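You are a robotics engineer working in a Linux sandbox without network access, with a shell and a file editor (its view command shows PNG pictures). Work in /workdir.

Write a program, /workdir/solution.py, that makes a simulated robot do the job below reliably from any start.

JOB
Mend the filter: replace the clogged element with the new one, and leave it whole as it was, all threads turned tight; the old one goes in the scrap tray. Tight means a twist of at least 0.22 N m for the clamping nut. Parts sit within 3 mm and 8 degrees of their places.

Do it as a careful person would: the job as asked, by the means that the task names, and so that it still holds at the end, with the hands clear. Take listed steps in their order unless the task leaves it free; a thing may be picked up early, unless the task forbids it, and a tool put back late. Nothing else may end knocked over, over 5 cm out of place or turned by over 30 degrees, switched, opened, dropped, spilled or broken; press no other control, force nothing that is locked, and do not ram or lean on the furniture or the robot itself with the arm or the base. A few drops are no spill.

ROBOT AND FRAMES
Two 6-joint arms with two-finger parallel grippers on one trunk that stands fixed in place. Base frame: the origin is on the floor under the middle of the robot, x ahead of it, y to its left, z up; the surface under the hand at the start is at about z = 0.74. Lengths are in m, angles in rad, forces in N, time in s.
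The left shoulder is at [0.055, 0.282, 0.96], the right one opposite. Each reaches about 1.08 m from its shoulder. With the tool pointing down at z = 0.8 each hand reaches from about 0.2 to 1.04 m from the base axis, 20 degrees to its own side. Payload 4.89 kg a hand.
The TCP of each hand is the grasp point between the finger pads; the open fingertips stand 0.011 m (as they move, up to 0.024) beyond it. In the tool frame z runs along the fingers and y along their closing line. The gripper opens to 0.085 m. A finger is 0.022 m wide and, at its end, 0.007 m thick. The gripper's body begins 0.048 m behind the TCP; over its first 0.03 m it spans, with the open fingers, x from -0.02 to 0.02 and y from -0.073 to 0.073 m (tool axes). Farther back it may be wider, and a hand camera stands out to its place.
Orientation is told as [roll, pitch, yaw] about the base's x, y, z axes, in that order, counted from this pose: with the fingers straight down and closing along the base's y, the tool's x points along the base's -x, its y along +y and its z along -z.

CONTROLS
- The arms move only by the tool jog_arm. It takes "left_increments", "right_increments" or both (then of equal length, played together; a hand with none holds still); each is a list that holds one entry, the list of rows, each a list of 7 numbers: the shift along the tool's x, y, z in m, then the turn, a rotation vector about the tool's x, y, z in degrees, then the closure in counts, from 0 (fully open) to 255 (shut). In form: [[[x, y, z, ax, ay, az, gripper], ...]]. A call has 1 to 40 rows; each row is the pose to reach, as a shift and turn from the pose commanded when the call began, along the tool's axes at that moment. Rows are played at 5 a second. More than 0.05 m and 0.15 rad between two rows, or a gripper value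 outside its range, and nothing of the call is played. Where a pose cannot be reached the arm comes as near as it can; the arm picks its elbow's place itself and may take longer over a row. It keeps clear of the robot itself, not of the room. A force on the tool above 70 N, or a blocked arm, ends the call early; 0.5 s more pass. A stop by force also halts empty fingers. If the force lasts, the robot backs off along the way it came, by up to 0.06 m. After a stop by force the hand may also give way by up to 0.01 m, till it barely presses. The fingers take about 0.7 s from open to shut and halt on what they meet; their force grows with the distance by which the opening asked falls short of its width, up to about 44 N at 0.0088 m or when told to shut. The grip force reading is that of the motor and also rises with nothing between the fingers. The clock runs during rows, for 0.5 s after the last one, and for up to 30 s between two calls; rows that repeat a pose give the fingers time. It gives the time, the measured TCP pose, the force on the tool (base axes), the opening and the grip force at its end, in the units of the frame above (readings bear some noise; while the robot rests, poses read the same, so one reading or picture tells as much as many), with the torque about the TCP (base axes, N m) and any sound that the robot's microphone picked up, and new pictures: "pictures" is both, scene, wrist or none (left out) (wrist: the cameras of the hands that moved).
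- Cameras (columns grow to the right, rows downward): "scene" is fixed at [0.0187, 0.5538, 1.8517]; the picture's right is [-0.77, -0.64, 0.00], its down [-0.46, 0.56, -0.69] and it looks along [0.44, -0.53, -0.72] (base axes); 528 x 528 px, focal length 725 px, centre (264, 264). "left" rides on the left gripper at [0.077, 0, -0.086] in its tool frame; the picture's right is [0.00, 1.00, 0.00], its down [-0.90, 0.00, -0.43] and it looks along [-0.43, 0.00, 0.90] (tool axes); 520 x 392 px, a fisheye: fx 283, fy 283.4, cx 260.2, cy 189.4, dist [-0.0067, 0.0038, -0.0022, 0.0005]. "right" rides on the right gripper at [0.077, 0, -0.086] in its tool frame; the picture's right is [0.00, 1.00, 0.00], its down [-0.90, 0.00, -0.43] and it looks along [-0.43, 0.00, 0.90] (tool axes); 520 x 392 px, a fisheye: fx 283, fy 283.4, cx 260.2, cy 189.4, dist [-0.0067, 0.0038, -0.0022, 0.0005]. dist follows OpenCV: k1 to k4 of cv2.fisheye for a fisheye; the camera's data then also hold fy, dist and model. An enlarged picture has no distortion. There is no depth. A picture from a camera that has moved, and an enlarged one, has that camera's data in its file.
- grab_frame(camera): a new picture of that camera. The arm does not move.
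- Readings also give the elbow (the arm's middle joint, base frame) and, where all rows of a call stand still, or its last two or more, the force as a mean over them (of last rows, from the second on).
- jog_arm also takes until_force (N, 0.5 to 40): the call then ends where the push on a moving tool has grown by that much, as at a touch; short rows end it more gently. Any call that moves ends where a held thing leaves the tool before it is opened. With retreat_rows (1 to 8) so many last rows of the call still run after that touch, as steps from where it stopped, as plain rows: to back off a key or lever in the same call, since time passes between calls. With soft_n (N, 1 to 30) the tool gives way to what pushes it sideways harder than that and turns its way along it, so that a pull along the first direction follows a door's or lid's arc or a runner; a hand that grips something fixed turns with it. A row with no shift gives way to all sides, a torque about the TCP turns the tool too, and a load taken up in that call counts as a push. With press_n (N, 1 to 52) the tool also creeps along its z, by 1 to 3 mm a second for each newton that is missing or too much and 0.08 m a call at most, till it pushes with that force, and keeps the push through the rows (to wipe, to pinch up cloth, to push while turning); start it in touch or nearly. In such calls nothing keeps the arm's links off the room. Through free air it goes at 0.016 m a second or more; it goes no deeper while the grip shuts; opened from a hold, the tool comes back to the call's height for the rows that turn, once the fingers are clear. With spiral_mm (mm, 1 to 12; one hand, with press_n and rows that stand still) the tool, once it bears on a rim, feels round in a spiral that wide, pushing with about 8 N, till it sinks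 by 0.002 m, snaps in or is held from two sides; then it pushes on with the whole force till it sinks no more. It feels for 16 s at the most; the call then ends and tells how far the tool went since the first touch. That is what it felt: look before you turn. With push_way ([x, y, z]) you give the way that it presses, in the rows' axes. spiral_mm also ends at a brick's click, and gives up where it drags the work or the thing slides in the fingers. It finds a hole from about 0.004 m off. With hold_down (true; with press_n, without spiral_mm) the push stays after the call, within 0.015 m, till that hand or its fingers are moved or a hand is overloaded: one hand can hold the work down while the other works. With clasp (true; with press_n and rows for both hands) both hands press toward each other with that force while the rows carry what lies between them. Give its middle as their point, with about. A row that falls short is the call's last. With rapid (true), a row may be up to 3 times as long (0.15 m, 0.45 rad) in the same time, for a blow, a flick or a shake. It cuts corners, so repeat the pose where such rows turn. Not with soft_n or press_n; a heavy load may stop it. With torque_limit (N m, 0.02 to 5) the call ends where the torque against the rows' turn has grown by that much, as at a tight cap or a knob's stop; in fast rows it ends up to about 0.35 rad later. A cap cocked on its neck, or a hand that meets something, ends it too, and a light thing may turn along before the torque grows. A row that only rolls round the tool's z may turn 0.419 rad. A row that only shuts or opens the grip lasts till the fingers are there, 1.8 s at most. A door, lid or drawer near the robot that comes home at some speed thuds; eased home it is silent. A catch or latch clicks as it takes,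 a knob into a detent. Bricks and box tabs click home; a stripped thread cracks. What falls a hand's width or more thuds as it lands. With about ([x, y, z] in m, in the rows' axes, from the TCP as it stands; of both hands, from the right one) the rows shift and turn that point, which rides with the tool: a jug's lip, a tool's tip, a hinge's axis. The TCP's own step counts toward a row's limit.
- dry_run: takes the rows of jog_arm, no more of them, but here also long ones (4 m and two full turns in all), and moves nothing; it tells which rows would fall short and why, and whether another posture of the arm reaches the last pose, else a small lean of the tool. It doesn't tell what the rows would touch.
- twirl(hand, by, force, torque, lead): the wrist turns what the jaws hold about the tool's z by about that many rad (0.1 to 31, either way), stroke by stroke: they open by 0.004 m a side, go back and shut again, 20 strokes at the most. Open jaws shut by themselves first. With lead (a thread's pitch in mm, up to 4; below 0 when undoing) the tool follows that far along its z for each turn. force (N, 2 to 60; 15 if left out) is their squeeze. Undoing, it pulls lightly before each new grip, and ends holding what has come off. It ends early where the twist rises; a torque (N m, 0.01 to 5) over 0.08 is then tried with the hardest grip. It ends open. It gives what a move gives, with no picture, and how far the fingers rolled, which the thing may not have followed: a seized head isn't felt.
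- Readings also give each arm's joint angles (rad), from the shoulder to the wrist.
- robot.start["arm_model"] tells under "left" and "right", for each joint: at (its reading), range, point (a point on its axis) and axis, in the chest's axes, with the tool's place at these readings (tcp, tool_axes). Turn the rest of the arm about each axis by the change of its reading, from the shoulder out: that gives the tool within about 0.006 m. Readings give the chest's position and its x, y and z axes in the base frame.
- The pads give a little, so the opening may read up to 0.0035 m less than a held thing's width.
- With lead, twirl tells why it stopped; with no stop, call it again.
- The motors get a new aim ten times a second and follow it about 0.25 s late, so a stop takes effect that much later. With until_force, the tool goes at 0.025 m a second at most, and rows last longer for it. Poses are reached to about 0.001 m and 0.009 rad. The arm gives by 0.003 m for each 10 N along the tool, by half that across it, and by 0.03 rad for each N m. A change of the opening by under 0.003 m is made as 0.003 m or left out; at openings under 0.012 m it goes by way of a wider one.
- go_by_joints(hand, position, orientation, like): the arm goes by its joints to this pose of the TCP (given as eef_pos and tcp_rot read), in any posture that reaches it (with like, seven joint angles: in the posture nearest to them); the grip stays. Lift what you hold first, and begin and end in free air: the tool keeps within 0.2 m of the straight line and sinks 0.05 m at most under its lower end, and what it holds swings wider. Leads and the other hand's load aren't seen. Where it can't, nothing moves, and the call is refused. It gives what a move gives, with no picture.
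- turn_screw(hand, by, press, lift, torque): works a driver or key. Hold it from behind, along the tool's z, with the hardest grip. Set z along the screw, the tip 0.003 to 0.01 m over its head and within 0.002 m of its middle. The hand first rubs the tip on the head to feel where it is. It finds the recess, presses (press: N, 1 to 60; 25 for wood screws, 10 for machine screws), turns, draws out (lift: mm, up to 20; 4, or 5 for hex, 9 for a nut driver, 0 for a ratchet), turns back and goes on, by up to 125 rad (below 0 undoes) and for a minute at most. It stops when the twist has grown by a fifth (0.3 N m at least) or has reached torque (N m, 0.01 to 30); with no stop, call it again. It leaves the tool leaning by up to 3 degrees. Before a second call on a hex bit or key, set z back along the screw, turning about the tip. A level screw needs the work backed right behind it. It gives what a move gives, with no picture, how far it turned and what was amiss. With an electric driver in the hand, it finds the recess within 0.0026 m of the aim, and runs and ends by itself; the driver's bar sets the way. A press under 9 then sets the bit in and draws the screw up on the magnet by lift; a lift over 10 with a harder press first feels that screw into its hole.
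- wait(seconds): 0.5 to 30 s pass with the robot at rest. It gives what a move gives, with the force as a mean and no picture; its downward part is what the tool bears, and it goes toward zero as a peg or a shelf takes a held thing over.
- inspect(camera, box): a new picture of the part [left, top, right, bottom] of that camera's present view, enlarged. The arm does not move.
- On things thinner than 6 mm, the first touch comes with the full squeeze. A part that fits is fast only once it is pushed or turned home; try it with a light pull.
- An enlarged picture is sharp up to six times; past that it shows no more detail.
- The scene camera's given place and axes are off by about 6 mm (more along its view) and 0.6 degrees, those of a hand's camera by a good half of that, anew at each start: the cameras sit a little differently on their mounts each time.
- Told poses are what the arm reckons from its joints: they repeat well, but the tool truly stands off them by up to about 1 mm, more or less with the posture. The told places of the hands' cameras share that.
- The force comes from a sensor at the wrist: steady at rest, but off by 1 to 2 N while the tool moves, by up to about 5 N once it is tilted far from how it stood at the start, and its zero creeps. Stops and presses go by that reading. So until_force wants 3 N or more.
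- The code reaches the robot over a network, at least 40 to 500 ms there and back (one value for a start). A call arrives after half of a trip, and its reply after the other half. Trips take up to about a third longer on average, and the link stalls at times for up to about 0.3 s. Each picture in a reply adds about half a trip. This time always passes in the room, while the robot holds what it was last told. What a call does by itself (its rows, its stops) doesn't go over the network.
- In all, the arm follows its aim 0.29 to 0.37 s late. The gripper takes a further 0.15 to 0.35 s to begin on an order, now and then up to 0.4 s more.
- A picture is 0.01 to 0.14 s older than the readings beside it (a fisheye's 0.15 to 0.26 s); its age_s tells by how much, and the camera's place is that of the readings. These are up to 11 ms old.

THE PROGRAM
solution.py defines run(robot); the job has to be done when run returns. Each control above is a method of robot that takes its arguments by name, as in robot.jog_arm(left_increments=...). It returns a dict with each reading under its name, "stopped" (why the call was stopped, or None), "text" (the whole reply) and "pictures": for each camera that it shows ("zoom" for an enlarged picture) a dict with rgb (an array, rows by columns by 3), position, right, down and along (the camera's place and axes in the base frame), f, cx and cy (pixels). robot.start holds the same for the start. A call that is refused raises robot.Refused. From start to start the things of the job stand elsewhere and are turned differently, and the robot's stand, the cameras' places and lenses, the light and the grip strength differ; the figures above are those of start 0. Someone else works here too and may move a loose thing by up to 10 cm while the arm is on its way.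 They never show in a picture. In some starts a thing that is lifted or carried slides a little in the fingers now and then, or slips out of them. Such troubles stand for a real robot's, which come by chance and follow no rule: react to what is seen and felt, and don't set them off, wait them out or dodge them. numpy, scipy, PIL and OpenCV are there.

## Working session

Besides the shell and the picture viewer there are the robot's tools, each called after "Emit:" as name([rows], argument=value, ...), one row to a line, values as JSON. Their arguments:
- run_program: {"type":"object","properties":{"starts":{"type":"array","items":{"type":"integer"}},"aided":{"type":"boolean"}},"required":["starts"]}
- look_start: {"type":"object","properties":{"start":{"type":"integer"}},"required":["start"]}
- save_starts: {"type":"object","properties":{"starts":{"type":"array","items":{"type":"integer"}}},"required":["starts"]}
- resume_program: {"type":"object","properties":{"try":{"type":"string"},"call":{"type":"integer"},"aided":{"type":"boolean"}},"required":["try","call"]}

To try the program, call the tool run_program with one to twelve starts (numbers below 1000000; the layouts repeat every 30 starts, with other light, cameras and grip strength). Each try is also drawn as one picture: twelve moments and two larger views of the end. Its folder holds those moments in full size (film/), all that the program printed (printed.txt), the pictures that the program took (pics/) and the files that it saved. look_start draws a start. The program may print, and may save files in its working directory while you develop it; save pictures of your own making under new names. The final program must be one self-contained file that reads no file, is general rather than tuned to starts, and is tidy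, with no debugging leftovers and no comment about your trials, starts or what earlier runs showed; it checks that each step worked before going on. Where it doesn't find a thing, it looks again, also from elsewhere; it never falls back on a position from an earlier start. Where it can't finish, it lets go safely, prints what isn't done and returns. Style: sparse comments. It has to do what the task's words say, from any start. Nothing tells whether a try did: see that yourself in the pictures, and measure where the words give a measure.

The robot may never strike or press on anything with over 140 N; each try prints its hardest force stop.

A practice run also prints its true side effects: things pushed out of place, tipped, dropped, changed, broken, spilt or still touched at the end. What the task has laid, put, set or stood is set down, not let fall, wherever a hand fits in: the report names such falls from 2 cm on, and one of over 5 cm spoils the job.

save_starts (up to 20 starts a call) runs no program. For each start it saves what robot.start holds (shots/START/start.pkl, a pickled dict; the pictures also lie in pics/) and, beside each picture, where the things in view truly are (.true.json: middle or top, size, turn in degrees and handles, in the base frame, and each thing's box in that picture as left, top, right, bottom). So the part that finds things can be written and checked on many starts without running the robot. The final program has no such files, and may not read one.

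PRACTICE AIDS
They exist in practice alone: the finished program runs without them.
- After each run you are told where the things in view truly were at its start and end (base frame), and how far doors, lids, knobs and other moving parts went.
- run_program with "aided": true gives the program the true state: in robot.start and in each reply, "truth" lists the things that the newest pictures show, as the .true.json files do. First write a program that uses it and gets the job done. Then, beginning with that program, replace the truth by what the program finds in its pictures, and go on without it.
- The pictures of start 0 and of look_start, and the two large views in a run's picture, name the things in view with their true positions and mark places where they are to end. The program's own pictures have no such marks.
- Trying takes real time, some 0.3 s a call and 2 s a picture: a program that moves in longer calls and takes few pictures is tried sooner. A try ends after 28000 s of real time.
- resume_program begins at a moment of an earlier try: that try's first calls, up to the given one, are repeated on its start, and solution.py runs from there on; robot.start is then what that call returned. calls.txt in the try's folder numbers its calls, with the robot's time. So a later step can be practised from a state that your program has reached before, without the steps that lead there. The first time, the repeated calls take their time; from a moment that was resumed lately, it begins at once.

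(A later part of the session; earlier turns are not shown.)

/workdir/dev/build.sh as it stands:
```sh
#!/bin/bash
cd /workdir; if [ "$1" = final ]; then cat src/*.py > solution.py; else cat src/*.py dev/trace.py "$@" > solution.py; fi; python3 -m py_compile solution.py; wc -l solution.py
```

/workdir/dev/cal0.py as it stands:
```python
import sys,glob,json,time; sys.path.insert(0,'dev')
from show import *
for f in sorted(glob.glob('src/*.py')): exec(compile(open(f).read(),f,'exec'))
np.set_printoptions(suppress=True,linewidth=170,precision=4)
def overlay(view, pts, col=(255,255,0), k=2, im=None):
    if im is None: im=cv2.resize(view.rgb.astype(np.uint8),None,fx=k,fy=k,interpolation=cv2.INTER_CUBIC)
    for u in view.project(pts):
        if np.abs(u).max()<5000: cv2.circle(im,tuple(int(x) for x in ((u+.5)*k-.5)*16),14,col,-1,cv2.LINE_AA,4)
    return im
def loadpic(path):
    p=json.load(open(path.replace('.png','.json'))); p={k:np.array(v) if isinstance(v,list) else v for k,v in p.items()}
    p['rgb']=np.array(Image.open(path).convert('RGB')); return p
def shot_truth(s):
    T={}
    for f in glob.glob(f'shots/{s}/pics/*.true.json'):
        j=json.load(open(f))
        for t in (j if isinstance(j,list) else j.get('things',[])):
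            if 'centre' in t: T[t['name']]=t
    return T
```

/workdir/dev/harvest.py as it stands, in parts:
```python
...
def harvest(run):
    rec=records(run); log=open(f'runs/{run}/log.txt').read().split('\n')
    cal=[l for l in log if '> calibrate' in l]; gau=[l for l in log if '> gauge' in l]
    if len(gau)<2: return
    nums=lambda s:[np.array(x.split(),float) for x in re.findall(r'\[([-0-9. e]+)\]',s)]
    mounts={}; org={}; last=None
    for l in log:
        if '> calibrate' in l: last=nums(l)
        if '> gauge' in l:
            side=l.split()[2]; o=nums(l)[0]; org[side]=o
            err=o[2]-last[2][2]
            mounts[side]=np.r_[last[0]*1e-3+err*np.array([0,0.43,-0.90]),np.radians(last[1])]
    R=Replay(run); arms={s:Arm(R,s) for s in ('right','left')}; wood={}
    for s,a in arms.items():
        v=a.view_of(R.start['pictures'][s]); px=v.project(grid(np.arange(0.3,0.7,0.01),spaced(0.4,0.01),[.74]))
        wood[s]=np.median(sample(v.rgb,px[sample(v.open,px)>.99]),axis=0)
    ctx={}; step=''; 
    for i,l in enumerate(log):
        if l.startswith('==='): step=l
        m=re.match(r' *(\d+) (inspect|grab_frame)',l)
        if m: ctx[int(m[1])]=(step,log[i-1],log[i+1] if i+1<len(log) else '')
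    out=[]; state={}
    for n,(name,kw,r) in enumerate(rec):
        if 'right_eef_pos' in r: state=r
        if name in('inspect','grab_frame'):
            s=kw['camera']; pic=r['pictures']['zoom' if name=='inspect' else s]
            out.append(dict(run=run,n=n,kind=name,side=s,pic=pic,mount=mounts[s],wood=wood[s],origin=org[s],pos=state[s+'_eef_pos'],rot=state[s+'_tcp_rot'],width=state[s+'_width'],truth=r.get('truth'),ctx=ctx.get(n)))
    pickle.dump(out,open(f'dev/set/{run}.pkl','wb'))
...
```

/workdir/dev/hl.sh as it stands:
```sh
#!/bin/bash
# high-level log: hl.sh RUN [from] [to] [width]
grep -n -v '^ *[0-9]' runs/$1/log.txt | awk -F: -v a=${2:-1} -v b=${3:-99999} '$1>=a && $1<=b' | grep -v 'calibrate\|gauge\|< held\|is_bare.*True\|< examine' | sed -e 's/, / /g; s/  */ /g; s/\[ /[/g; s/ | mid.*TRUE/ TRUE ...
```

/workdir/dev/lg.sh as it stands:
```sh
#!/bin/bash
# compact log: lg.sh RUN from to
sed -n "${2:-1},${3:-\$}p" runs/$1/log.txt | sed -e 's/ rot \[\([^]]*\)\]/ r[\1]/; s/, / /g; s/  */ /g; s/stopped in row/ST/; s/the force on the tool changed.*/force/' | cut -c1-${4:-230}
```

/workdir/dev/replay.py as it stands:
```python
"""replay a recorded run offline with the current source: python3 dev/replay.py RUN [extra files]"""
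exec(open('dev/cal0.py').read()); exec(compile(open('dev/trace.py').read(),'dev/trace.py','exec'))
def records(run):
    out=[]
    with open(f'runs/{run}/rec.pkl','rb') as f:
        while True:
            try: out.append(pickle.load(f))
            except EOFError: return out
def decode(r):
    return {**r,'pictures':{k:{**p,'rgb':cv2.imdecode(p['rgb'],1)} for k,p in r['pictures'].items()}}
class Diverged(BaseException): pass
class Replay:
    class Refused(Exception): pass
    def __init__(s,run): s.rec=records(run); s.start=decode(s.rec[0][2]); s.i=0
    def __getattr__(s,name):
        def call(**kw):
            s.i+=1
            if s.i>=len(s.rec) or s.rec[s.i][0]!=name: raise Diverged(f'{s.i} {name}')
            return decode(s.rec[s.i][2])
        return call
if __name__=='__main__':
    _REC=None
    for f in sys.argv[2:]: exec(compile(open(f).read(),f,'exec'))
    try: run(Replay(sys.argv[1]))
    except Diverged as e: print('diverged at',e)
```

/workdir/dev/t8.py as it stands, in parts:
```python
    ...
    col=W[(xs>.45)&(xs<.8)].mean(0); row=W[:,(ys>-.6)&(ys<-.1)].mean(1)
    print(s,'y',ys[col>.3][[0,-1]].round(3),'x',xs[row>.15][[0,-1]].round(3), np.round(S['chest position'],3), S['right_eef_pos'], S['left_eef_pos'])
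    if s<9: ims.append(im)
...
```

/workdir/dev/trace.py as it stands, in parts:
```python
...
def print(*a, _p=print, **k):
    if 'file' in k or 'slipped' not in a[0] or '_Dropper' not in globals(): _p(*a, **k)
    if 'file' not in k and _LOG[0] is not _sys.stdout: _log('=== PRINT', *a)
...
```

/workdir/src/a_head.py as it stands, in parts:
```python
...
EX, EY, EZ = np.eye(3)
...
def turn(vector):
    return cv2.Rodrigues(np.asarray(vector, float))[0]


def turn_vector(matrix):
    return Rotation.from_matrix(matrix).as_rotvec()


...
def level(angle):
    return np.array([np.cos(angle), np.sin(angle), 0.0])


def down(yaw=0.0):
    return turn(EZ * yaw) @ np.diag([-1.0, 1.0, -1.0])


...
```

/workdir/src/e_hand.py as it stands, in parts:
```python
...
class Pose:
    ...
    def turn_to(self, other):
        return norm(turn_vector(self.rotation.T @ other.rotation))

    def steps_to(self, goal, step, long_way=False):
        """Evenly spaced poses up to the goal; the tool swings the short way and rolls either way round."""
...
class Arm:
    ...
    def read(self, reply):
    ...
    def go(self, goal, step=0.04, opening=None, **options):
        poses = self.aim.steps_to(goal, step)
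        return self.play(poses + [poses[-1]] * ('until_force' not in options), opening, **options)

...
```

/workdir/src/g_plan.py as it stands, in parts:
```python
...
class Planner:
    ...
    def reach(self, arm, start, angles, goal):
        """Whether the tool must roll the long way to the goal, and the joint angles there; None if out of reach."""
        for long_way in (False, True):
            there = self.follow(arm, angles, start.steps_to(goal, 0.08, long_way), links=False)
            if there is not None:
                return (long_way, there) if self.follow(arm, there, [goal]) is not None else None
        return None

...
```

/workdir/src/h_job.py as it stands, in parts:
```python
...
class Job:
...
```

```bash
cd /workdir && dev/lg.sh 025_start9 125 162 260; cat > dev/ang.py <<'E'
exec(open('dev/replay.py').read().replace("__name__=='__main__'","0"))
import builtins
rec=records(sys.argv[1])
for n in range(int(sys.argv[2]),int(sys.argv[3])+1):
    r=rec[n][2]
    if 'left_joint angles' in r: builtins.print(n,rec[n][0][:4],'L',np.array(r['left_joint angles'])[[0,1,3,4,5,6]].round(2),np.array(r['left_eef_pos']).round(3),'R',np.array(r['right_joint angles'])[[0,1,3,4,5,6]].round(2),np.array(r['right_eef_pos']).round(3),(r['stopped'] or '')[:60])
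E
python3 dev/ang.py 025_start9 95 125
```

```text
 93 grab_frame l 
 > is_bare [ 0.405 -0.0999 0.7399] True [0.0s]
 94 402.7 jog_ l n=14 g=255 p [0.417 -0.1054 0.816] r[-0.002 1.046 -0.524] F [-1.3 -0.9 0.3] T [0.03 -0.23 -0.25] w 0.0372 
 < held mid=[-0.0004 -0. 0.0153] ax=[ 0.866 -0. -0.5 ]
 95 inspect l {'box': [196 177 352 332]} 
 > fit clamping nut mid=[ 0.4048 -0.0989 0.8072] ax=[ 0.016 -0.008 1. ] e=0.55 c=0.18 | mid=[ 0.4043 -0.0986 0.8064] ax=[ 0.04 -0.018 0.999] e=0.47 c=0.15 TRUE [0.406 -0.099 0.808] tilt 0 yaw 92.0 [0.1s]
 > see_held clamping nut tool: mid=[-0.0005 -0.0004 0.0159] ax=[ 0.864 0. -0.504] world: mid=[ 0.4051 -0.099 0.8076] ax=[ 0.003 -0.001 1. ] TRUE [0.406 -0.099 0.808] tilt 0 yaw 92.0 [0.2s]
 96 404.1 jog_ l n=2 g=255 p [0.4179 -0.1052 0.8109] r[-0.002 1.046 -0.524] F [-1.1 -1.4 0.9] T [0.03 -0.27 -0.27] w 0.0372 
 97 409.4 jog_ l n=29 g=255 {'until_force': 3.5} p [0.418 -0.1056 0.761] r[0.0 1.046 -0.522] F [-1.2 -1.1 2.1] T [0.04 -0.29 -0.27] w 0.0372 ST 23 (left hand): force
 98 411.2 jog_ l n=3 g=79 p [0.4179 -0.1056 0.7611] r[0.0 1.046 -0.522] F [-1.4 -1.2 0.9] T [0.05 -0.25 -0.28] w 0.0592 
 99 412.7 jog_ l n=4 g=79 p [0.4556 -0.1269 0.7863] r[0.0 1.044 -0.522] F [-1.2 -1.2 0.8] T [0.05 -0.21 -0.28] w 0.0592 
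 100 inspect l {'box': [205 137 334 267]} 
 > fit clamping nut mid=[ 0.406 -0.099 0.7525] ax=[ 0.002 -0.002 1. ] e=0.54 c=0.31 TRUE [0.407 -0.099 0.752] tilt 0 yaw 92.0 [0.1s]
 > grasp right p=[ 0.4061 -0.099 0.7675] z=[-0. 0. -1.] x=[-1. 0. 0.] open=0.061 [0.2s]
 101 415.2 jog_ l n=10 g=79 p [0.4543 -0.1257 0.8851] r[-0.002 1.037 -0.522] F [-1.3 -1.4 0.9] T [0.07 -0.26 -0.32] w 0.0592 
 102 419.2 jog_ r n=13 g=73 p [0.4045 -0.0985 0.8094] r[-0.004 0.005 0.005] F [0.0 -0.9 -0.2] T [0.15 0.01 0.01] w 0.0592 
 103 inspect r {'box': [196 136 331 271]} 
 > fit clamping nut mid=[ 0.4063 -0.0989 0.7525] ax=[ 0.003 -0.002 1. ] e=0.59 c=0.48 TRUE [0.407 -0.099 0.752] tilt 0 yaw 92.0 [0.1s]
 104 420.5 jog_ r n=2 g=73 p [0.4055 -0.0985 0.8095] r[-0.002 0.005 0.005] F [-0.1 -0.2 -0.1] T [0.05 -0.01 0.02] w 0.0592 
 105 421.6 jog_ r n=2 g=73 p [0.4066 -0.0993 0.8094] r[0.006 0.007 0.005] F [0.0 0.1 -0.4] T [0.0 0.0 0.01] w 0.0592 
 106 422.7 jog_ r n=2 g=73 p [0.4073 -0.0993 0.81] r[0.0 -0.002 0.007] F [0.3 0.0 0.1] T [0.0 0.06 0.02] w 0.0592 
 107 423.9 jog_ r n=9 g=73 {'until_force': 6} p [0.4072 -0.0989 0.8068] r[0.0 -0.004 0.005] F [0.8 -0.2 -0.1] T [0.04 0.12 0.0] w 0.0592 ST 3 (right hand): force
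 108 425.1 jog_ r n=3 g=73 p [0.4072 -0.0989 0.807] r[0.0 -0.002 0.005] F [0.8 -0.2 0.0] T [0.03 0.11 0.01] w 0.0592 
 109 426.6 jog_ r n=4 g=73 p [0.4071 -0.0988 0.8495] r[0.0 -0.002 0.005] F [0.6 0.2 -0.9] T [-0.02 0.08 -0.03] w 0.0592 
=== PRINT Trying again: the fingers did not get the clamping nut.
=== find new element None
 110 428.1 jog_ l n=7 g=79 p [0.4529 -0.1235 0.9035] r[-0.003 1.035 -0.522] F [-1.3 -1.6 0.7] T [0.09 -0.23 -0.32] w 0.0592 
 111 430.7 jog_ r n=11 g=0 p [0.4591 -0.0256 0.9386] r[-0.002 0.002 0.007] F [0.2 -0.7 -0.7] T [0.1 0.04 -0.01] w 0.0852 
=== PRINT Trying again: the right arm was held up: it fell short.
=== find clamping nut [ 0.406 -0.099 0.7525]
 112 432.1 jog_ l n=7 g=79 p [0.4516 -0.1225 0.915] r[-0.006 1.032 -0.523] F [-1.4 -1.5 0.7] T [0.09 -0.24 -0.32] w 0.0592 
 113 435.1 jog_ r n=8 g=0 p [0.3613 -0.0994 1.0693] r[0.0 0.002 0.007] F [0.3 0.4 -0.1] T [-0.03 0.07 -0.02] w 0.0852 
 114 grab_frame r 
 < examine [ 0.409 -0.0989 0.7593]
 115 436.8 jog_ l n=7 g=79 p [0.4503 -0.1213 0.9262] r[-0.005 1.03 -0.523] F [-1.2 -1.2 0.6] T [0.08 -0.23 -0.28] w 0.0592 
 116 440.1 jog_ r n=9 g=0 p [0.4099 -0.0992 0.8499] r[-0.023 -0.019 -0.003] F [-0.2 -0.3 0.8] T [0.06 -0.07 0.03] w 0.0852 ST 9 (right hand): the force on the tool passed its limit at 70 N (the readings are from after the ['stops so far: 1 the hardest at 70 N'
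=== PRINT Trying again: the right arm was held up: ST 9 (right hand): the force on the tool passed its limit at 70 N (the readings are from after the stop) (hand on the other arm); the commanded pose is now the measured one.
=== find clamping nut [ 0.406 -0.099 0.7525]
96 jog_ L [0.7  1.17 0.69 0.81 1.42 0.09] [ 0.418 -0.105  0.811] R [-0.09 -0.34  1.9   1.56  1.57 -0.1 ] [ 0.422 -0.319  1.12 ] 
97 jog_ L [0.7  1.23 0.7  0.88 1.42 0.09] [ 0.418 -0.106  0.761] R [-0.09 -0.34  1.9   1.56  1.57 -0.1 ] [ 0.422 -0.319  1.12 ] stopped in row 23 (left hand): the force on the tool changed
98 jog_ L [0.7  1.23 0.7  0.89 1.42 0.09] [ 0.418 -0.106  0.761] R [-0.09 -0.34  1.9   1.56  1.57 -0.1 ] [ 0.422 -0.319  1.12 ] 
99 jog_ L [0.69 1.4  0.27 0.63 1.42 0.09] [ 0.456 -0.127  0.786] R [-0.09 -0.34  1.9   1.56  1.57 -0.1 ] [ 0.422 -0.319  1.12 ] 
101 jog_ L [0.69 1.39 0.04 0.4  1.42 0.09] [ 0.454 -0.126  0.885] R [-0.09 -0.34  1.9   1.56  1.57 -0.1 ] [ 0.422 -0.319  1.12 ] 
102 jog_ L [0.69 1.39 0.04 0.39 1.42 0.09] [ 0.454 -0.125  0.885] R [0.46 0.29 2.22 2.5  1.57 0.46] [ 0.404 -0.098  0.809] 
104 jog_ L [0.69 1.39 0.04 0.39 1.42 0.09] [ 0.454 -0.125  0.885] R [0.46 0.29 2.22 2.5  1.57 0.46] [ 0.406 -0.098  0.81 ] 
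105 jog_ L [0.69 1.39 0.03 0.39 1.42 0.09] [ 0.454 -0.125  0.885] R [0.45 0.29 2.22 2.5  1.56 0.45] [ 0.407 -0.099  0.809] 
106 jog_ L [0.69 1.39 0.03 0.39 1.42 0.09] [ 0.454 -0.125  0.885] R [0.46 0.29 2.22 2.51 1.57 0.45] [ 0.407 -0.099  0.81 ] 
107 jog_ L [0.69 1.4  0.03 0.39 1.42 0.09] [ 0.454 -0.125  0.884] R [0.46 0.3  2.22 2.52 1.57 0.45] [ 0.407 -0.099  0.807] stopped in row 3 (right hand): the force on the tool changed
108 jog_ L [0.69 1.4  0.02 0.39 1.42 0.09] [ 0.454 -0.125  0.884] R [0.46 0.3  2.22 2.52 1.57 0.45] [ 0.407 -0.099  0.807] 
109 jog_ L [0.69 1.4  0.02 0.38 1.42 0.09] [ 0.454 -0.125  0.884] R [0.46 0.2  2.18 2.39 1.57 0.45] [ 0.407 -0.099  0.85 ] 
110 jog_ L [0.69 1.37 0.02 0.36 1.42 0.09] [ 0.453 -0.124  0.904] R [0.46 0.2  2.18 2.39 1.57 0.45] [ 0.407 -0.099  0.85 ] 
111 jog_ L [0.69 1.36 0.06 0.38 1.42 0.09] [ 0.452 -0.123  0.903] R [0.54 0.25 1.84 2.08 1.57 0.53] [ 0.459 -0.026  0.939] 
112 jog_ L [0.69 1.36 0.02 0.35 1.42 0.09] [ 0.452 -0.122  0.915] R [0.54 0.25 1.84 2.08 1.57 0.53] [ 0.459 -0.025  0.939] 
113 jog_ L [0.69 1.36 0.02 0.35 1.42 0.09] [ 0.452 -0.122  0.915] R [ 0.51 -0.16  1.9   1.74  1.57  0.5 ] [ 0.361 -0.099  1.069] 
115 jog_ L [0.69 1.34 0.02 0.34 1.42 0.09] [ 0.45  -0.121  0.926] R [ 0.51 -0.16  1.9   1.74  1.57  0.5 ] [ 0.361 -0.099  1.069] 
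116 jog_ L [0.69 1.34 0.02 0.35 1.43 0.1 ] [ 0.452 -0.121  0.925] R [0.47 0.21 2.18 2.39 1.6  0.48] [ 0.41  -0.099  0.85 ] stopped in row 9 (right hand): the force on the tool passed 
117 jog_ L [0.69 1.34 0.02 0.34 1.43 0.09] [ 0.451 -0.121  0.931] R [0.48 0.19 2.18 2.4  1.61 0.48] [ 0.411 -0.098  0.855] 
118 jog_ L [0.69 1.31 0.07 0.36 1.43 0.1 ] [ 0.45  -0.12   0.934] R [ 0.51 -0.16  1.9   1.74  1.57  0.51] [ 0.361 -0.1    1.07 ] 
120 jog_ L [0.69 1.32 0.02 0.33 1.43 0.1 ] [ 0.45  -0.119  0.943] R [ 0.51 -0.16  1.9   1.74  1.57  0.51] [ 0.361 -0.1    1.07 ] 
121 jog_ L [0.69 1.33 0.02 0.34 1.42 0.08] [ 0.453 -0.12   0.935] R [0.46 0.18 2.2  2.44 1.58 0.47] [ 0.412 -0.098  0.856] 
122 jog_ L [0.69 1.3  0.05 0.36 1.42 0.07] [ 0.452 -0.12   0.943] R [0.47 0.17 2.21 2.46 1.59 0.47] [ 0.412 -0.097  0.862] 
123 jog_ L [0.69 1.29 0.04 0.33 1.43 0.1 ] [ 0.448 -0.118  0.954] R [ 0.49 -0.11  1.87  1.71  1.55  0.49] [ 0.37  -0.098  1.061] 
124 jog_ L [0.69 1.29 0.02 0.31 1.43 0.1 ] [ 0.446 -0.116  0.965] R [ 0.49 -0.11  1.87  1.71  1.55  0.49] [ 0.37  -0.098  1.061] 
125 jog_ L [0.69 1.29 0.02 0.31 1.43 0.1 ] [ 0.446 -0.116  0.965] R [ 0.51 -0.16  1.9   1.74  1.57  0.51] [ 0.361 -0.098  1.07 ] 
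```

```bash
cd /workdir && for r in runs/024_*; do n=$(grep -n 'slipped' $r/log.txt | cut -d: -f1); for k in $n; do echo "## $r"; dev/lg.sh $(basename $r) $((k-6)) $((k)) 200; done; done
```

```text
## runs/024_start112
 > fit clogged element mid=[0.6954 0.0409 0.8206] ax=[-0.001 0. 1. ] e=0.75 c=0.83 [0.1s]
 113 404.4 jog_ r n=2 g=94 p [0.6936 0.0409 0.8967] r[-0.003 -0.004 0.002] F [0.6 -0.3 0.1] T [0.06 0.09 0.02] w 0.0547 
 114 405.4 jog_ r n=2 g=94 p [0.6936 0.0407 0.8977] r[0.005 0.003 0.002] F [-0.4 -0.1 0.8] T [0.05 -0.07 0.01] w 0.0547 
 115 407.8 jog_ r n=8 g=94 {'until_force': 6} p [0.6939 0.0406 0.8615] r[0.005 0.003 0.002] F [0.9 -0.2 0.4] T [0.05 0.13 0.02] w 0.0547 
 116 409.6 jog_ r n=3 g=255 p [0.6939 0.0406 0.8617] r[0.005 0.003 0.002] F [0.7 0.0 0.9] T [0.02 0.13 0.01] w 0.032 
 117 411.8 jog_ r n=7 g=255 {'until_force': 20} p [0.6938 0.0405 0.8814] r[0.004 0.005 0.002] F [0.6 0.0 -2.2] T [0.03 0.02 0.0] w 0.0075 ST 2 (right hand): force
=== PRINT Trying again: the clogged element slipped out of the fingers.
## runs/024_start131
 75 350.9 jog_ r n=2 g=31 p [0.6963 0.0391 0.9206] r[0.0 -0.002 -0.002] F [-0.3 0.2 0.1] T [-0.02 -0.05 0.01] w 0.0748 
 76 352.3 jog_ r n=2 g=31 p [0.6952 0.0386 0.9207] r[-0.005 0.007 -0.002] F [-0.2 -0.3 0.2] T [0.04 -0.03 0.0] w 0.0748 
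 77 355.6 jog_ r n=12 g=31 {'until_force': 6} p [0.6954 0.0389 0.8643] r[-0.005 0.007 -0.002] F [-0.2 -0.1 0.4] T [0.01 -0.03 0.01] w 0.0748 
 78 358.4 jog_ r n=3 g=255 p [0.6953 0.0393 0.8645] r[-0.004 0.007 -0.002] F [-0.1 -0.2 0.6] T [0.07 -0.02 0.0] w 0.0521 
 79 364.9 jog_ r n=7 g=255 {'until_force': 20} p [0.6956 0.039 1.0038] r[-0.004 0.007 -0.002] F [-0.1 -0.1 -2.0] T [0.02 -0.03 0.0] w 0.0521 
 80 367.2 jog_ r n=9 g=255 p [0.585 0.0987 0.9805] r[0.0 0.0 -0.004] F [-0.3 -0.5 0.6] T [0.07 -0.04 0.01] w 0.0 ST 7 (right hand): the held thing left the tool; the commanded pose is now the measured
=== PRINT Trying again: the cover slipped out of the fingers.
## runs/024_start175
 145 471.7 jog_ l n=2 g=93 p [0.4939 0.1403 0.8062] r[0.0 0.004 0.002] F [-0.1 -0.1 -0.1] T [0.02 -0.02 0.0] w 0.0545 
 146 472.8 jog_ l n=2 g=93 p [0.4946 0.1409 0.8073] r[-0.004 -0.005 0.002] F [-0.1 -0.2 0.0] T [0.05 -0.01 -0.01] w 0.0545 
 147 475.1 jog_ l n=8 g=93 {'until_force': 6} p [0.4939 0.1403 0.7704] r[-0.004 -0.005 0.002] F [-0.4 -0.3 -0.2] T [0.07 -0.06 0.01] w 0.0545 
 148 476.8 jog_ l n=3 g=255 p [0.4942 0.1405 0.7704] r[-0.004 -0.005 0.002] F [0.1 -0.1 0.2] T [0.06 -0.04 0.0] w 0.0317 
 149 478.7 jog_ l n=2 g=255 {'until_force': 20} p [0.4941 0.1407 0.8007] r[-0.004 -0.003 0.002] F [-0.1 0.0 -1.4] T [0.04 0.01 -0.02] w 0.0317 
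 150 480.3 jog_ l n=11 g=255 p [0.5038 0.1347 0.9221] r[-0.002 -0.005 0.002] F [0.0 -0.2 -0.2] T [0.04 0.0 -0.03] w 0.0 ST 5 (left hand): the held thing left the tool; the commanded pose is now the me
=== PRINT Trying again: the retainer slipped out of the fingers.
```

```bash
cd /workdir && dev/hl.sh 025_start1 | tail -52 | cut -c1-150; grep -n 'fell short' runs/025_start1/log.txt | head -3
```

```text
282: > find cover mid=[0.3447 0.0187 0.7871] ax=[-0. 0.001 1. ]
283:=== find new element None
292: > fit new element mid=[0.5035 0.1645 0.7566] ax=[-0.196 0.981 0.004] e=0.55 c=0.98 TRUE [0.503 0.164 0.756] tilt 90 yaw -169.0
293: > find new element mid=[0.5035 0.1645 0.7565] ax=[-0.195 0.981 0.001]
294:=== find nut [0.4451 0.0003 0.7526]
303: > fit nut mid=[0.4446 0.0007 0.7534] ax=[0.01 0.004 1. ] e=0.61 c=0.79 TRUE [0.445 0.001 0.752] tilt 0 yaw 92.0
304: > find nut mid=[0.4447 0.0007 0.7532] ax=[0.003 0.001 1. ]
305:=== find retainer [0.5455 -0.0987 0.9502]
313: > fit retainer mid=[0.5701 -0.121 0.7529] ax=[0.6 -0.012 -0.8 ] e=0.75 c=0.97 TRUE [0.57 -0.121 0.753] tilt 143 yaw -15.0
314: > find retainer mid=[0.57 -0.121 0.753] ax=[0.601 -0.012 -0.799]
315:=== find washer [0.3862 -0.0795 0.7446]
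323: > fit washer mid=[0.3855 -0.0799 0.745 ] ax=[-0.007 -0.005 1. ] e=0.73 c=0.84 TRUE [0.385 -0.079 0.744] tilt 0 yaw 52.0
324: > find washer mid=[0.3855 -0.0799 0.7449] ax=[-0.002 -0.001 1. ]
325: > grasp right p=[0.5694 -0.1295 0.7767] z=[0.04 0.5 -0.87] x=[-0.81 0.52 0.26] open=0.054
328: > fit retainer mid=[0.5702 -0.1206 0.7527] ax=[0.602 -0.01 -0.799] e=0.83 c=0.97 TRUE [0.57 -0.121 0.753] tilt 143 yaw -15.0
341:=== PRINT Trying again: the right arm was held up: it fell short.
346:=== PRINT Trying again: the right arm was held up: it fell short.
351:=== PRINT Trying again: the right arm was held up: it fell short.
356:=== PRINT Trying again: the right arm was held up: it fell short.
361:=== PRINT Trying again: the right arm was held up: it fell short.
366:=== PRINT Trying again: the right arm was held up: it fell short.
371:=== PRINT Trying again: the right arm was held up: it fell short.
376:=== PRINT Trying again: the right arm was held up: it fell short.
381:=== PRINT Trying again: the retainer slipped out of the fingers.
384:=== find cover [0.3443 0.0186 0.7871]
392: > fit cover mid=[0.3444 0.0188 0.7872] ax=[-0. 0.001 1. ] e=0.77 c=0.96 TRUE [0.344 0.019 0.787] tilt 0 yaw 141.0
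393: > find cover mid=[0.3444 0.0188 0.7872] ax=[-0. 0.001 1. ]
394:=== find new element None
403: > fit new element mid=[0.5035 0.1643 0.7566] ax=[0.193 -0.981 0.004] e=0.54 c=1.00 TRUE [0.503 0.164 0.756] tilt 90 yaw -169.0
404: > find new element mid=[0.5035 0.1644 0.7565] ax=[0.194 -0.981 0.001]
405:=== find nut [0.4451 0.0003 0.7526]
414: > fit nut mid=[0.4448 0.0005 0.7526] ax=[0.008 -0.003 1. ] e=0.62 c=0.73 TRUE [0.445 0.001 0.752] tilt 0 yaw 92.0
415: > find nut mid=[0.4449 0.0005 0.7526] ax=[0.003 -0.001 1. ]
416:=== find retainer [0.3659 0.1794 0.9089]
425: > fit retainer mid=[0.4225 0.2178 0.7531] ax=[0.363 -0.475 -0.801] e=0.75 c=1.00 TRUE [0.422 0.218 0.753] tilt 143 yaw 14.0
426: > find retainer mid=[0.4225 0.2178 0.7531] ax=[0.364 -0.476 -0.801]
427:=== find washer [0.3862 -0.0795 0.7446]
436: > fit washer mid=[0.3857 -0.0797 0.7444] ax=[-0.011 -0.008 1. ] e=0.72 c=0.86 TRUE [0.385 -0.079 0.744] tilt 0 yaw 52.0
437: > find washer mid=[0.3856 -0.0797 0.7444] ax=[-0.003 -0.003 1. ]
438: > grasp left p=[0.427 0.2047 0.7674] z=[-0.26 0.77 -0.58] x=[-0.36 0.48 0.8 ] open=0.054
442: > fit retainer mid=[0.4221 0.2181 0.7531] ax=[0.366 -0.472 -0.802] e=0.79 c=0.92 TRUE [0.422 0.218 0.753] tilt 143 yaw 14.0
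451: > is_bare [0.3452 0.1799 0.74 ] False
454: > is_bare [0.3252 0.2399 0.74 ] False
461: > fit retainer mid=[0.4632 -0.1613 0.8122] ax=[1. -0.003 -0.006] e=0.72 c=0.89 TRUE [0.463 -0.161 0.813] tilt 90 yaw 90.0
462: > see_held retainer tool: mid=[-0.0038 0.0002 0.0196] ax=[-1. -0.003 0.006] TRUE [0.463 -0.161 0.813] tilt 90 yaw 90.0
468: > fit retainer mid=[0.4626 -0.1611 0.7555] ax=[1. -0.004 0.003] e=0.71 c=0.99 TRUE [0.462 -0.161 0.756] tilt 90 yaw 90.0
469: > grasp right p=[0.4746 -0.1612 0.7675] z=[-0.71 0. -0.71] x=[-0.71 0. 0.71] open=0.054
473: > fit retainer mid=[0.4624 -0.1611 0.7553] ax=[1. -0.004 0.001] e=0.72 c=1.00 TRUE [0.462 -0.161 0.756] tilt 90 yaw 90.0
483:=== PRINT Trying again: the right arm was held up: it fell short.
488:=== PRINT Trying again: the right arm was held up: it fell short.
493:=== PRINT Trying again: the right arm was held up: it fell short.
494:=== PRINT Not done: the retainer could not be brought to its place.
341:=== PRINT Trying again: the right arm was held up: it fell short.
346:=== PRINT Trying again: the right arm was held up: it fell short.
351:=== PRINT Trying again: the right arm was held up: it fell short.
```

```bash
cd /workdir && dev/lg.sh 025_start1 333 346 220; python3 dev/ang.py 025_start1 255 264;  dev/lg.sh 025_start1 476 488 220; python3 dev/ang.py 025_start1 366 372
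```

```text
 230 652.5 jog_ r n=2 g=93 p [0.5677 -0.1468 0.8051] r[0.456 0.26 -0.564] F [0.6 -0.8 0.5] T [0.02 0.05 0.04] w 0.0542 
 231 654.5 jog_ r n=7 g=93 {'until_force': 6} p [0.5688 -0.1292 0.7755] r[0.456 0.26 -0.564] F [0.5 -0.9 0.9] T [0.02 0.06 0.05] w 0.0542 
 232 656.4 jog_ r n=3 g=255 p [0.5688 -0.1292 0.7756] r[0.456 0.26 -0.564] F [0.4 0.1 1.0] T [-0.05 0.02 0.02] w 0.0316 
 233 658.2 jog_ r n=2 g=255 {'until_force': 20} p [0.5688 -0.1291 0.8057] r[0.456 0.26 -0.564] F [0.6 -0.6 -0.9] T [0.06 0.05 0.02] w 0.0316 
 234 661.8 jog_ r n=14 g=255 p [0.4028 0.1787 0.9286] r[0.003 -0.001 0.004] F [0.4 -0.3 -0.7] T [0.04 0.03 0.01] w 0.0316 
 235 grab_frame r 
 > is_bare [0.3452 0.1799 0.74 ] True [0.0s]
 236 664.5 jog_ r n=11 g=255 p [0.324 0.1792 0.8716] r[0.0 -0.792 0.007] F [0.7 -0.6 0.2] T [0.07 0.15 0.07] w 0.0316 
=== PRINT Trying again: the right arm was held up: it fell short.
 237 667.2 jog_ r n=10 g=255 p [0.4041 0.1797 0.9301] r[-0.004 -0.003 0.005] F [-0.1 -0.4 -1.0] T [0.05 -0.03 -0.02] w 0.0312 
 238 grab_frame r 
 > is_bare [0.3452 0.1799 0.74 ] True [0.0s]
 239 669.9 jog_ r n=11 g=255 p [0.3253 0.1795 0.872] r[-0.002 -0.791 0.0] F [0.3 -0.4 -0.1] T [0.03 0.07 0.04] w 0.0312 
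=== PRINT Trying again: the right arm was held up: it fell short.
255 jog_ L [-0.39 -0.38  1.94  1.55  1.57 -0.39] [0.419 0.42  1.119] R [0.86 0.54 1.43 1.98 1.57 0.85] [0.405 0.18  0.929] 
257 jog_ L [-0.39 -0.39  1.94  1.55  1.57 -0.39] [0.418 0.42  1.119] R [1.19 0.62 1.83 2.81 2.29 1.05] [0.326 0.18  0.871] 
258 jog_ L [-0.39 -0.38  1.94  1.55  1.57 -0.39] [0.418 0.42  1.119] R [0.85 0.54 1.44 1.97 1.57 0.85] [0.405 0.18  0.929] 
260 jog_ L [-0.39 -0.38  1.94  1.55  1.57 -0.39] [0.418 0.42  1.119] R [1.02 0.5  1.68 2.4  1.91 0.98] [0.365 0.179 0.908] stopped in row 5 (right hand): the held thing left the tool;
261 jog_ L [-0.39 -0.38  1.94  1.55  1.57 -0.39] [0.418 0.42  1.119] R [1.02 0.5  1.68 2.4  1.91 0.98] [0.365 0.179 0.908] 
262 jog_ L [-0.39 -0.38  1.94  1.55  1.57 -0.39] [0.418 0.42  1.119] R [1.05 0.41 1.65 2.26 1.92 1.01] [0.341 0.179 0.964] 
263 jog_ L [-0.39 -0.38  1.94  1.55  1.57 -0.39] [0.419 0.42  1.119] R [0.72 0.07 1.69 1.76 1.57 0.71] [0.359 0.018 1.07 ] 
 324 831.9 jog_ r n=9 g=93 {'until_force': 6} p [0.4735 -0.1613 0.7668] r[-0.005 0.789 -0.007] F [0.8 0.8 -0.4] T [-0.09 0.16 0.08] w 0.0542 
 325 833.8 jog_ r n=3 g=255 p [0.4736 -0.1613 0.7668] r[-0.005 0.789 -0.007] F [1.0 0.7 -0.1] T [-0.08 0.13 0.07] w 0.0312 
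 326 835.6 jog_ r n=2 g=255 {'until_force': 20} p [0.4736 -0.1613 0.7964] r[-0.005 0.789 -0.007] F [0.3 0.8 -1.7] T [-0.11 0.16 0.05] w 0.0312 
 327 839.2 jog_ r n=14 g=255 p [0.4057 0.1803 0.9302] r[0.003 -0.003 0.0] F [-0.1 -0.5 -0.2] T [0.09 -0.04 -0.01] w 0.0312 
 328 grab_frame r 
 > is_bare [0.3452 0.1799 0.74 ] True [0.0s]
 329 841.9 jog_ r n=11 g=255 p [0.3344 0.1801 0.8622] r[0.005 -0.789 -0.009] F [0.4 -0.7 -0.2] T [0.07 0.06 0.06] w 0.0312 
=== PRINT Trying again: the right arm was held up: it fell short.
 330 844.5 jog_ r n=10 g=255 p [0.4042 0.1796 0.9295] r[-0.004 -0.005 0.002] F [-0.3 -0.3 -0.5] T [0.04 -0.08 -0.01] w 0.0312 
 331 grab_frame r 
 > is_bare [0.3452 0.1799 0.74 ] True [0.0s]
 332 847.2 jog_ r n=11 g=255 p [0.3322 0.1794 0.865] r[0.0 -0.789 0.002] F [0.2 -1.2 0.1] T [0.12 0.07 0.14] w 0.0312 
=== PRINT Trying again: the right arm was held up: it fell short.Traceback (most recent call last):
  File "/workdir/dev/ang.py", line 5, in <module>
    r=rec[n][2]
      ~~~^^^
IndexError: list index out of range
```

```bash
cd /workdir && cat > dev/probe.py <<'E'


def _main(robot):
    job = Job(robot); arm = job.right
    def rows(poses):
        return [[*map(float, arm.aim.rotation.T @ (p.position - arm.aim.position)), *map(float, np.degrees(turn_vector(arm.aim.rotation.T @ p.rotation))), 0] for p in poses]
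    for goal in (Pose([0.6, -0.1, 0.95], down()), Pose([0.3, 0.18, 0.82], turn(EY * -0.79) @ down()), Pose([0.45, -0.1, 0.82], turn(EY * 0.79) @ down()), Pose([0.8, -0.1, 0.9], turn(EY * 0.99) @ down())):
        poses = arm.aim.steps_to(goal, 0.04)
        r = robot.dry_run(right_increments=[rows(poses)])
        print(len(poses), {k: v for k, v in r.items() if k != 'pictures'})
E
dev/build.sh dev/probe.py
```

```text
1565 solution.py
```

Emit:
run_program(starts=[0])

```text
start 0: the program ran to its end; ended at 0 s after 1 calls; force stops 0; side effects: none; picture: runs/026_start0/film.png
truly, at the start (base frame, m): new element middle [0.669, 0.113, 0.772], turned 125.0 degrees; filter cover middle [0.595, -0.01, 0.829], turned -90.0 degrees; sealing washer middle [0.595, -0.01, 0.88], turned -90.0 degrees; clamping nut middle [0.595, -0.01, 0.897], turned -90.0 degrees; scrap tray top [0.625, -0.25, 0.744], turned -90.0 degrees; scrap tray middle [0.625, -0.25, 0.757], turned -90.0 degrees
truly, at the end (base frame, m): new element middle [0.669, 0.113, 0.772], turned 125.0 degrees; filter cover middle [0.595, -0.01, 0.829], turned -90.0 degrees; sealing washer middle [0.595, -0.01, 0.88], turned -90.0 degrees; clamping nut middle [0.595, -0.01, 0.897], turned -90.0 degrees; scrap tray top [0.625, -0.25, 0.744], turned -90.0 degrees; scrap tray middle [0.625, -0.25, 0.757], turned -90.0 degrees
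Traceback (most recent call last):
  File "solution.py", line 1553, in run
    try: _G.get('_main', _run)(_Robot(robot))
         ~~~~~~~~~~~~~~~~~~~~~^^^^^^^^^^^^^^^
  File "solution.py", line 1565, in _main
    print(len(poses), {k: v for k, v in r.items() if k != 'pictures'})
    ~~~~~^^^^^^^^^^^^^^^^^^^^^^^^^^^^^^^^^^^^^^^^^^^^^^^^^^^^^^^^^^^^^
  File "solution.py", line 1546, in print
    if 'file' in k or 'slipped' not in a[0] or '_Dropper' not in globals(): _p(*a, **k)
                      ^^^^^^^^^^^^^^^^^^^^^
TypeError: argument of type 'int' is not iterable
```

```bash
cd /workdir && sed -i "s/'slipped' not in a\[0\]/'slipped' not in str(a[0])/" dev/trace.py && dev/build.sh dev/probe.py
```

```text
1565 solution.py
```

Emit:
run_program(starts=[0], aided=true)

```text
start 0: the program ran to its end; ended at 1 s after 4 calls; force stops 0; side effects: none; picture: runs/027_start0/film.png
truly, at the start (base frame, m): new element middle [0.669, 0.113, 0.772], turned 125.0 degrees; filter cover middle [0.595, -0.01, 0.829], turned -90.0 degrees; sealing washer middle [0.595, -0.01, 0.88], turned -90.0 degrees; clamping nut middle [0.595, -0.01, 0.897], turned -90.0 degrees; scrap tray top [0.625, -0.25, 0.744], turned -90.0 degrees; scrap tray middle [0.625, -0.25, 0.757], turned -90.0 degrees
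truly, at the end (base frame, m): new element middle [0.669, 0.113, 0.772], turned 125.0 degrees; filter cover middle [0.595, -0.01, 0.829], turned -90.0 degrees; sealing washer middle [0.595, -0.01, 0.88], turned -90.0 degrees; clamping nut middle [0.595, -0.01, 0.897], turned -90.0 degrees; scrap tray top [0.625, -0.25, 0.744], turned -90.0 degrees; scrap tray middle [0.625, -0.25, 0.757], turned -90.0 degrees
}, {'name': 'clamping nut', 'centre': [0.595, -0.01, 0.897], 'size': [0.038, 0.038, 0.025], 'yaw': -90.0, 'tilt': 0, 'foot_top_z': [0.885, 0.91]}, {'name': 'scrap tray', 'top': [0.625, -0.25, 0.744], 'size': [0.134, 0.104], 'yaw': -90.0}, {'name': 'scrap tray', 'centre': [0.625, -0.25, 0.757], 'size': [0.14, 0.11, 0.035], 'yaw': -90.0, 'tilt': 0, 'foot_top_z': [0.74, 0.775]}]}
10 {'stopped': None, 'text': 'every row is in reach', 'every row is in reach': '', 'truth': [{'name': 'new element', 'centre': [0.669, 0.113, 0.772], 'size': [0.032, 0.032, 0.064], 'yaw': 125.0, 'tilt': 0, 'foot_top_z': [0.74, 0.804]}, {'name': 'filter cover', 'centre': [0.595, -0.01, 0.829], 'size': [0.052, 0.052, 0.094], 'yaw': -90.0, 'tilt': 0, 'foot_top_z': [0.782, 0.876]}, {'name': 'sealing washer', 'centre': [0.595, -0.01, 0.88], 'size': [0.023, 0.023, 0.009], 'yaw': -90.0, 'tilt': 0, 'foot_top_z': [0.876, 0.885]}, {'name': 'clamping nut', 'centre': [0.595, -0.01, 0.897], 'size': [0.038, 0.038, 0.025], 'yaw': -90.0, 'tilt': 0, 'foot_top_z': [0.885, 0.91]}, {'name': 'scrap tray', 'top': [0.625, -0.25, 0.744], 'size': [0.134, 0.104], 'yaw': -90.0}, {'name': 'scrap tray', 'centre': [0.625, -0.25, 0.757], 'size': [0.14, 0.11, 0.035], 'yaw': -90.0, 'tilt': 0, 'foot_top_z': [0.74, 0.775]}]}
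11 {'stopped': None, 'text': 'right hand would fall short: row 8, 9, 10, 11 (row 8: joint 3 at its end (1 is at the shoulder); short by 0.004 m and 0.017 rad; no clear posture reaches the last pose from here)', 'right hand would fall short': 'row 8, 9, 10, 11 (row 8: joint 3 at its end (1 is at the shoulder); short by 0.004 m and 0.017 rad; no clear posture reaches the last pose from here)', 'truth': [{'name': 'new element', 'centre': [0.669, 0.113, 0.772], 'size': [0.032, 0.032, 0.064], 'yaw': 125.0, 'tilt': 0, 'foot_top_z': [0.74, 0.804]}, {'name': 'filter cover', 'centre': [0.595, -0.01, 0.829], 'size': [0.052, 0.052, 0.094], 'yaw': -90.0, 'tilt': 0, 'foot_top_z': [0.782, 0.876]}, {'name': 'sealing washer', 'centre': [0.595, -0.01, 0.88], 'size': [0.023, 0.023, 0.009], 'yaw': -90.0, 'tilt': 0, 'foot_top_z': [0.876, 0.885]}, {'name': 'clamping nut', 'centre': [0.595, -0.01, 0.897], 'size': [0.038, 0.038, 0.025], 'yaw': -90.0, 'tilt': 0, 'foot_top_z': [0.885, 0.91]}, {'name': 'scrap tray', 'top': [0.625, -0.25, 0.744], 'size': [0.134, 0.104], 'yaw': -90.0}, {'name': 'scrap tray', 'centre': [0.625, -0.25, 0.757], 'size': [0.14, 0.11, 0.035], 'yaw': -90.0, 'tilt': 0, 'foot_top_z': [0.74, 0.775]}]}
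```

```bash
cd /workdir && cut -c1-420 runs/027_start0/printed.txt
```

```text
7 {'stopped': None, 'text': 'every row is in reach', 'every row is in reach': '', 'truth': [{'name': 'new element', 'centre': [0.669, 0.113, 0.772], 'size': [0.032, 0.032, 0.064], 'yaw': 125.0, 'tilt': 0, 'foot_top_z': [0.74, 0.804]}, {'name': 'filter cover', 'centre': [0.595, -0.01, 0.829], 'size': [0.052, 0.052, 0.094], 'yaw': -90.0, 'tilt': 0, 'foot_top_z': [0.782, 0.876]}, {'name': 'sealing washer', 'centre': [0.
15 {'stopped': None, 'text': 'right hand would fall short: row 15 (row 15: the arm would meet the other arm; short by 0.014 m and 0.017 rad; no clear posture reaches the last pose from here; it does with the tool turned by [0.0, 0.262, 0.0] rad about the base axes)', 'right hand would fall short': 'row 15 (row 15: the arm would meet the other arm; short by 0.014 m and 0.017 rad; no clear posture reaches the last pose
10 {'stopped': None, 'text': 'every row is in reach', 'every row is in reach': '', 'truth': [{'name': 'new element', 'centre': [0.669, 0.113, 0.772], 'size': [0.032, 0.032, 0.064], 'yaw': 125.0, 'tilt': 0, 'foot_top_z': [0.74, 0.804]}, {'name': 'filter cover', 'centre': [0.595, -0.01, 0.829], 'size': [0.052, 0.052, 0.094], 'yaw': -90.0, 'tilt': 0, 'foot_top_z': [0.782, 0.876]}, {'name': 'sealing washer', 'centre': [0
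11 {'stopped': None, 'text': 'right hand would fall short: row 8, 9, 10, 11 (row 8: joint 3 at its end (1 is at the shoulder); short by 0.004 m and 0.017 rad; no clear posture reaches the last pose from here)', 'right hand would fall short': 'row 8, 9, 10, 11 (row 8: joint 3 at its end (1 is at the shoulder); short by 0.004 m and 0.017 rad; no clear posture reaches the last pose from here)', 'truth': [{'name': 'new e
```

```bash
cd /workdir && cat > dev/probe.py <<'E'


def _main(robot):
    job = Job(robot)
    rng = np.random.default_rng(0); out = []
    for arm in job.arms: arm.go(arm.home)
    while len(out) < 700:
        arm = job.arms[rng.integers(2)]
        tilt = rng.choice([0, 0.5, 0.8, 1.05, 1.05])
        goal = Pose([rng.uniform(0.2, 0.5), rng.uniform(-0.4, 0.4), rng.uniform(0.76, 1.0)], turn(level(rng.uniform(0, 7)) * tilt) @ down(rng.uniform(-2, 2)))
        way = job.plan.reach(arm, arm.aim, arm.angles, goal)
        if way is None: continue
        poses = arm.aim.steps_to(goal, 0.04, way[0])
        if len(poses) > 40 or max(arm.aim.turn_to(p) for p in poses) > 2.9: continue
        rows = [[*map(float, arm.aim.rotation.T @ (p.position - arm.aim.position)), *map(float, np.degrees(turn_vector(arm.aim.rotation.T @ p.rotation))), 0] for p in poses]
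        r = robot._r.dry_run(**{arm.side + '_increments': [rows]})
        out.append((arm.side, [(p.position, p.rotation) for p in poses], arm.angles, r['text']))
    _pk.dump(out, open('probe.pkl', 'wb'))
    print(sum('every' in o[-1] for o in out), len(out))
E
dev/build.sh dev/probe.py
```

```text
1574 solution.py
```

Emit:
run_program(starts=[0], aided=true)

```text
start 0: the program ran to its end; ended at 151 s after 702 calls; force stops 0; side effects: none; picture: runs/028_start0/film.png
truly, at the start (base frame, m): new element middle [0.669, 0.113, 0.772], turned 125.0 degrees; filter cover middle [0.595, -0.01, 0.829], turned -90.0 degrees; sealing washer middle [0.595, -0.01, 0.88], turned -90.0 degrees; clamping nut middle [0.595, -0.01, 0.897], turned -90.0 degrees; scrap tray top [0.625, -0.25, 0.744], turned -90.0 degrees; scrap tray middle [0.625, -0.25, 0.757], turned -90.0 degrees
truly, at the end (base frame, m): new element middle [0.669, 0.113, 0.772], turned 125.0 degrees; filter cover middle [0.595, -0.01, 0.829], turned -90.0 degrees; sealing washer middle [0.595, -0.01, 0.88], turned -90.0 degrees; clamping nut middle [0.595, -0.01, 0.897], turned -90.0 degrees; scrap tray top [0.625, -0.25, 0.744], turned -90.0 degrees; round coil middle [0.555, 0.579, 0.758], turned -90.0 degrees; scrap tray middle [0.625, -0.25, 0.757], turned -90.0 degrees
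623 700
```

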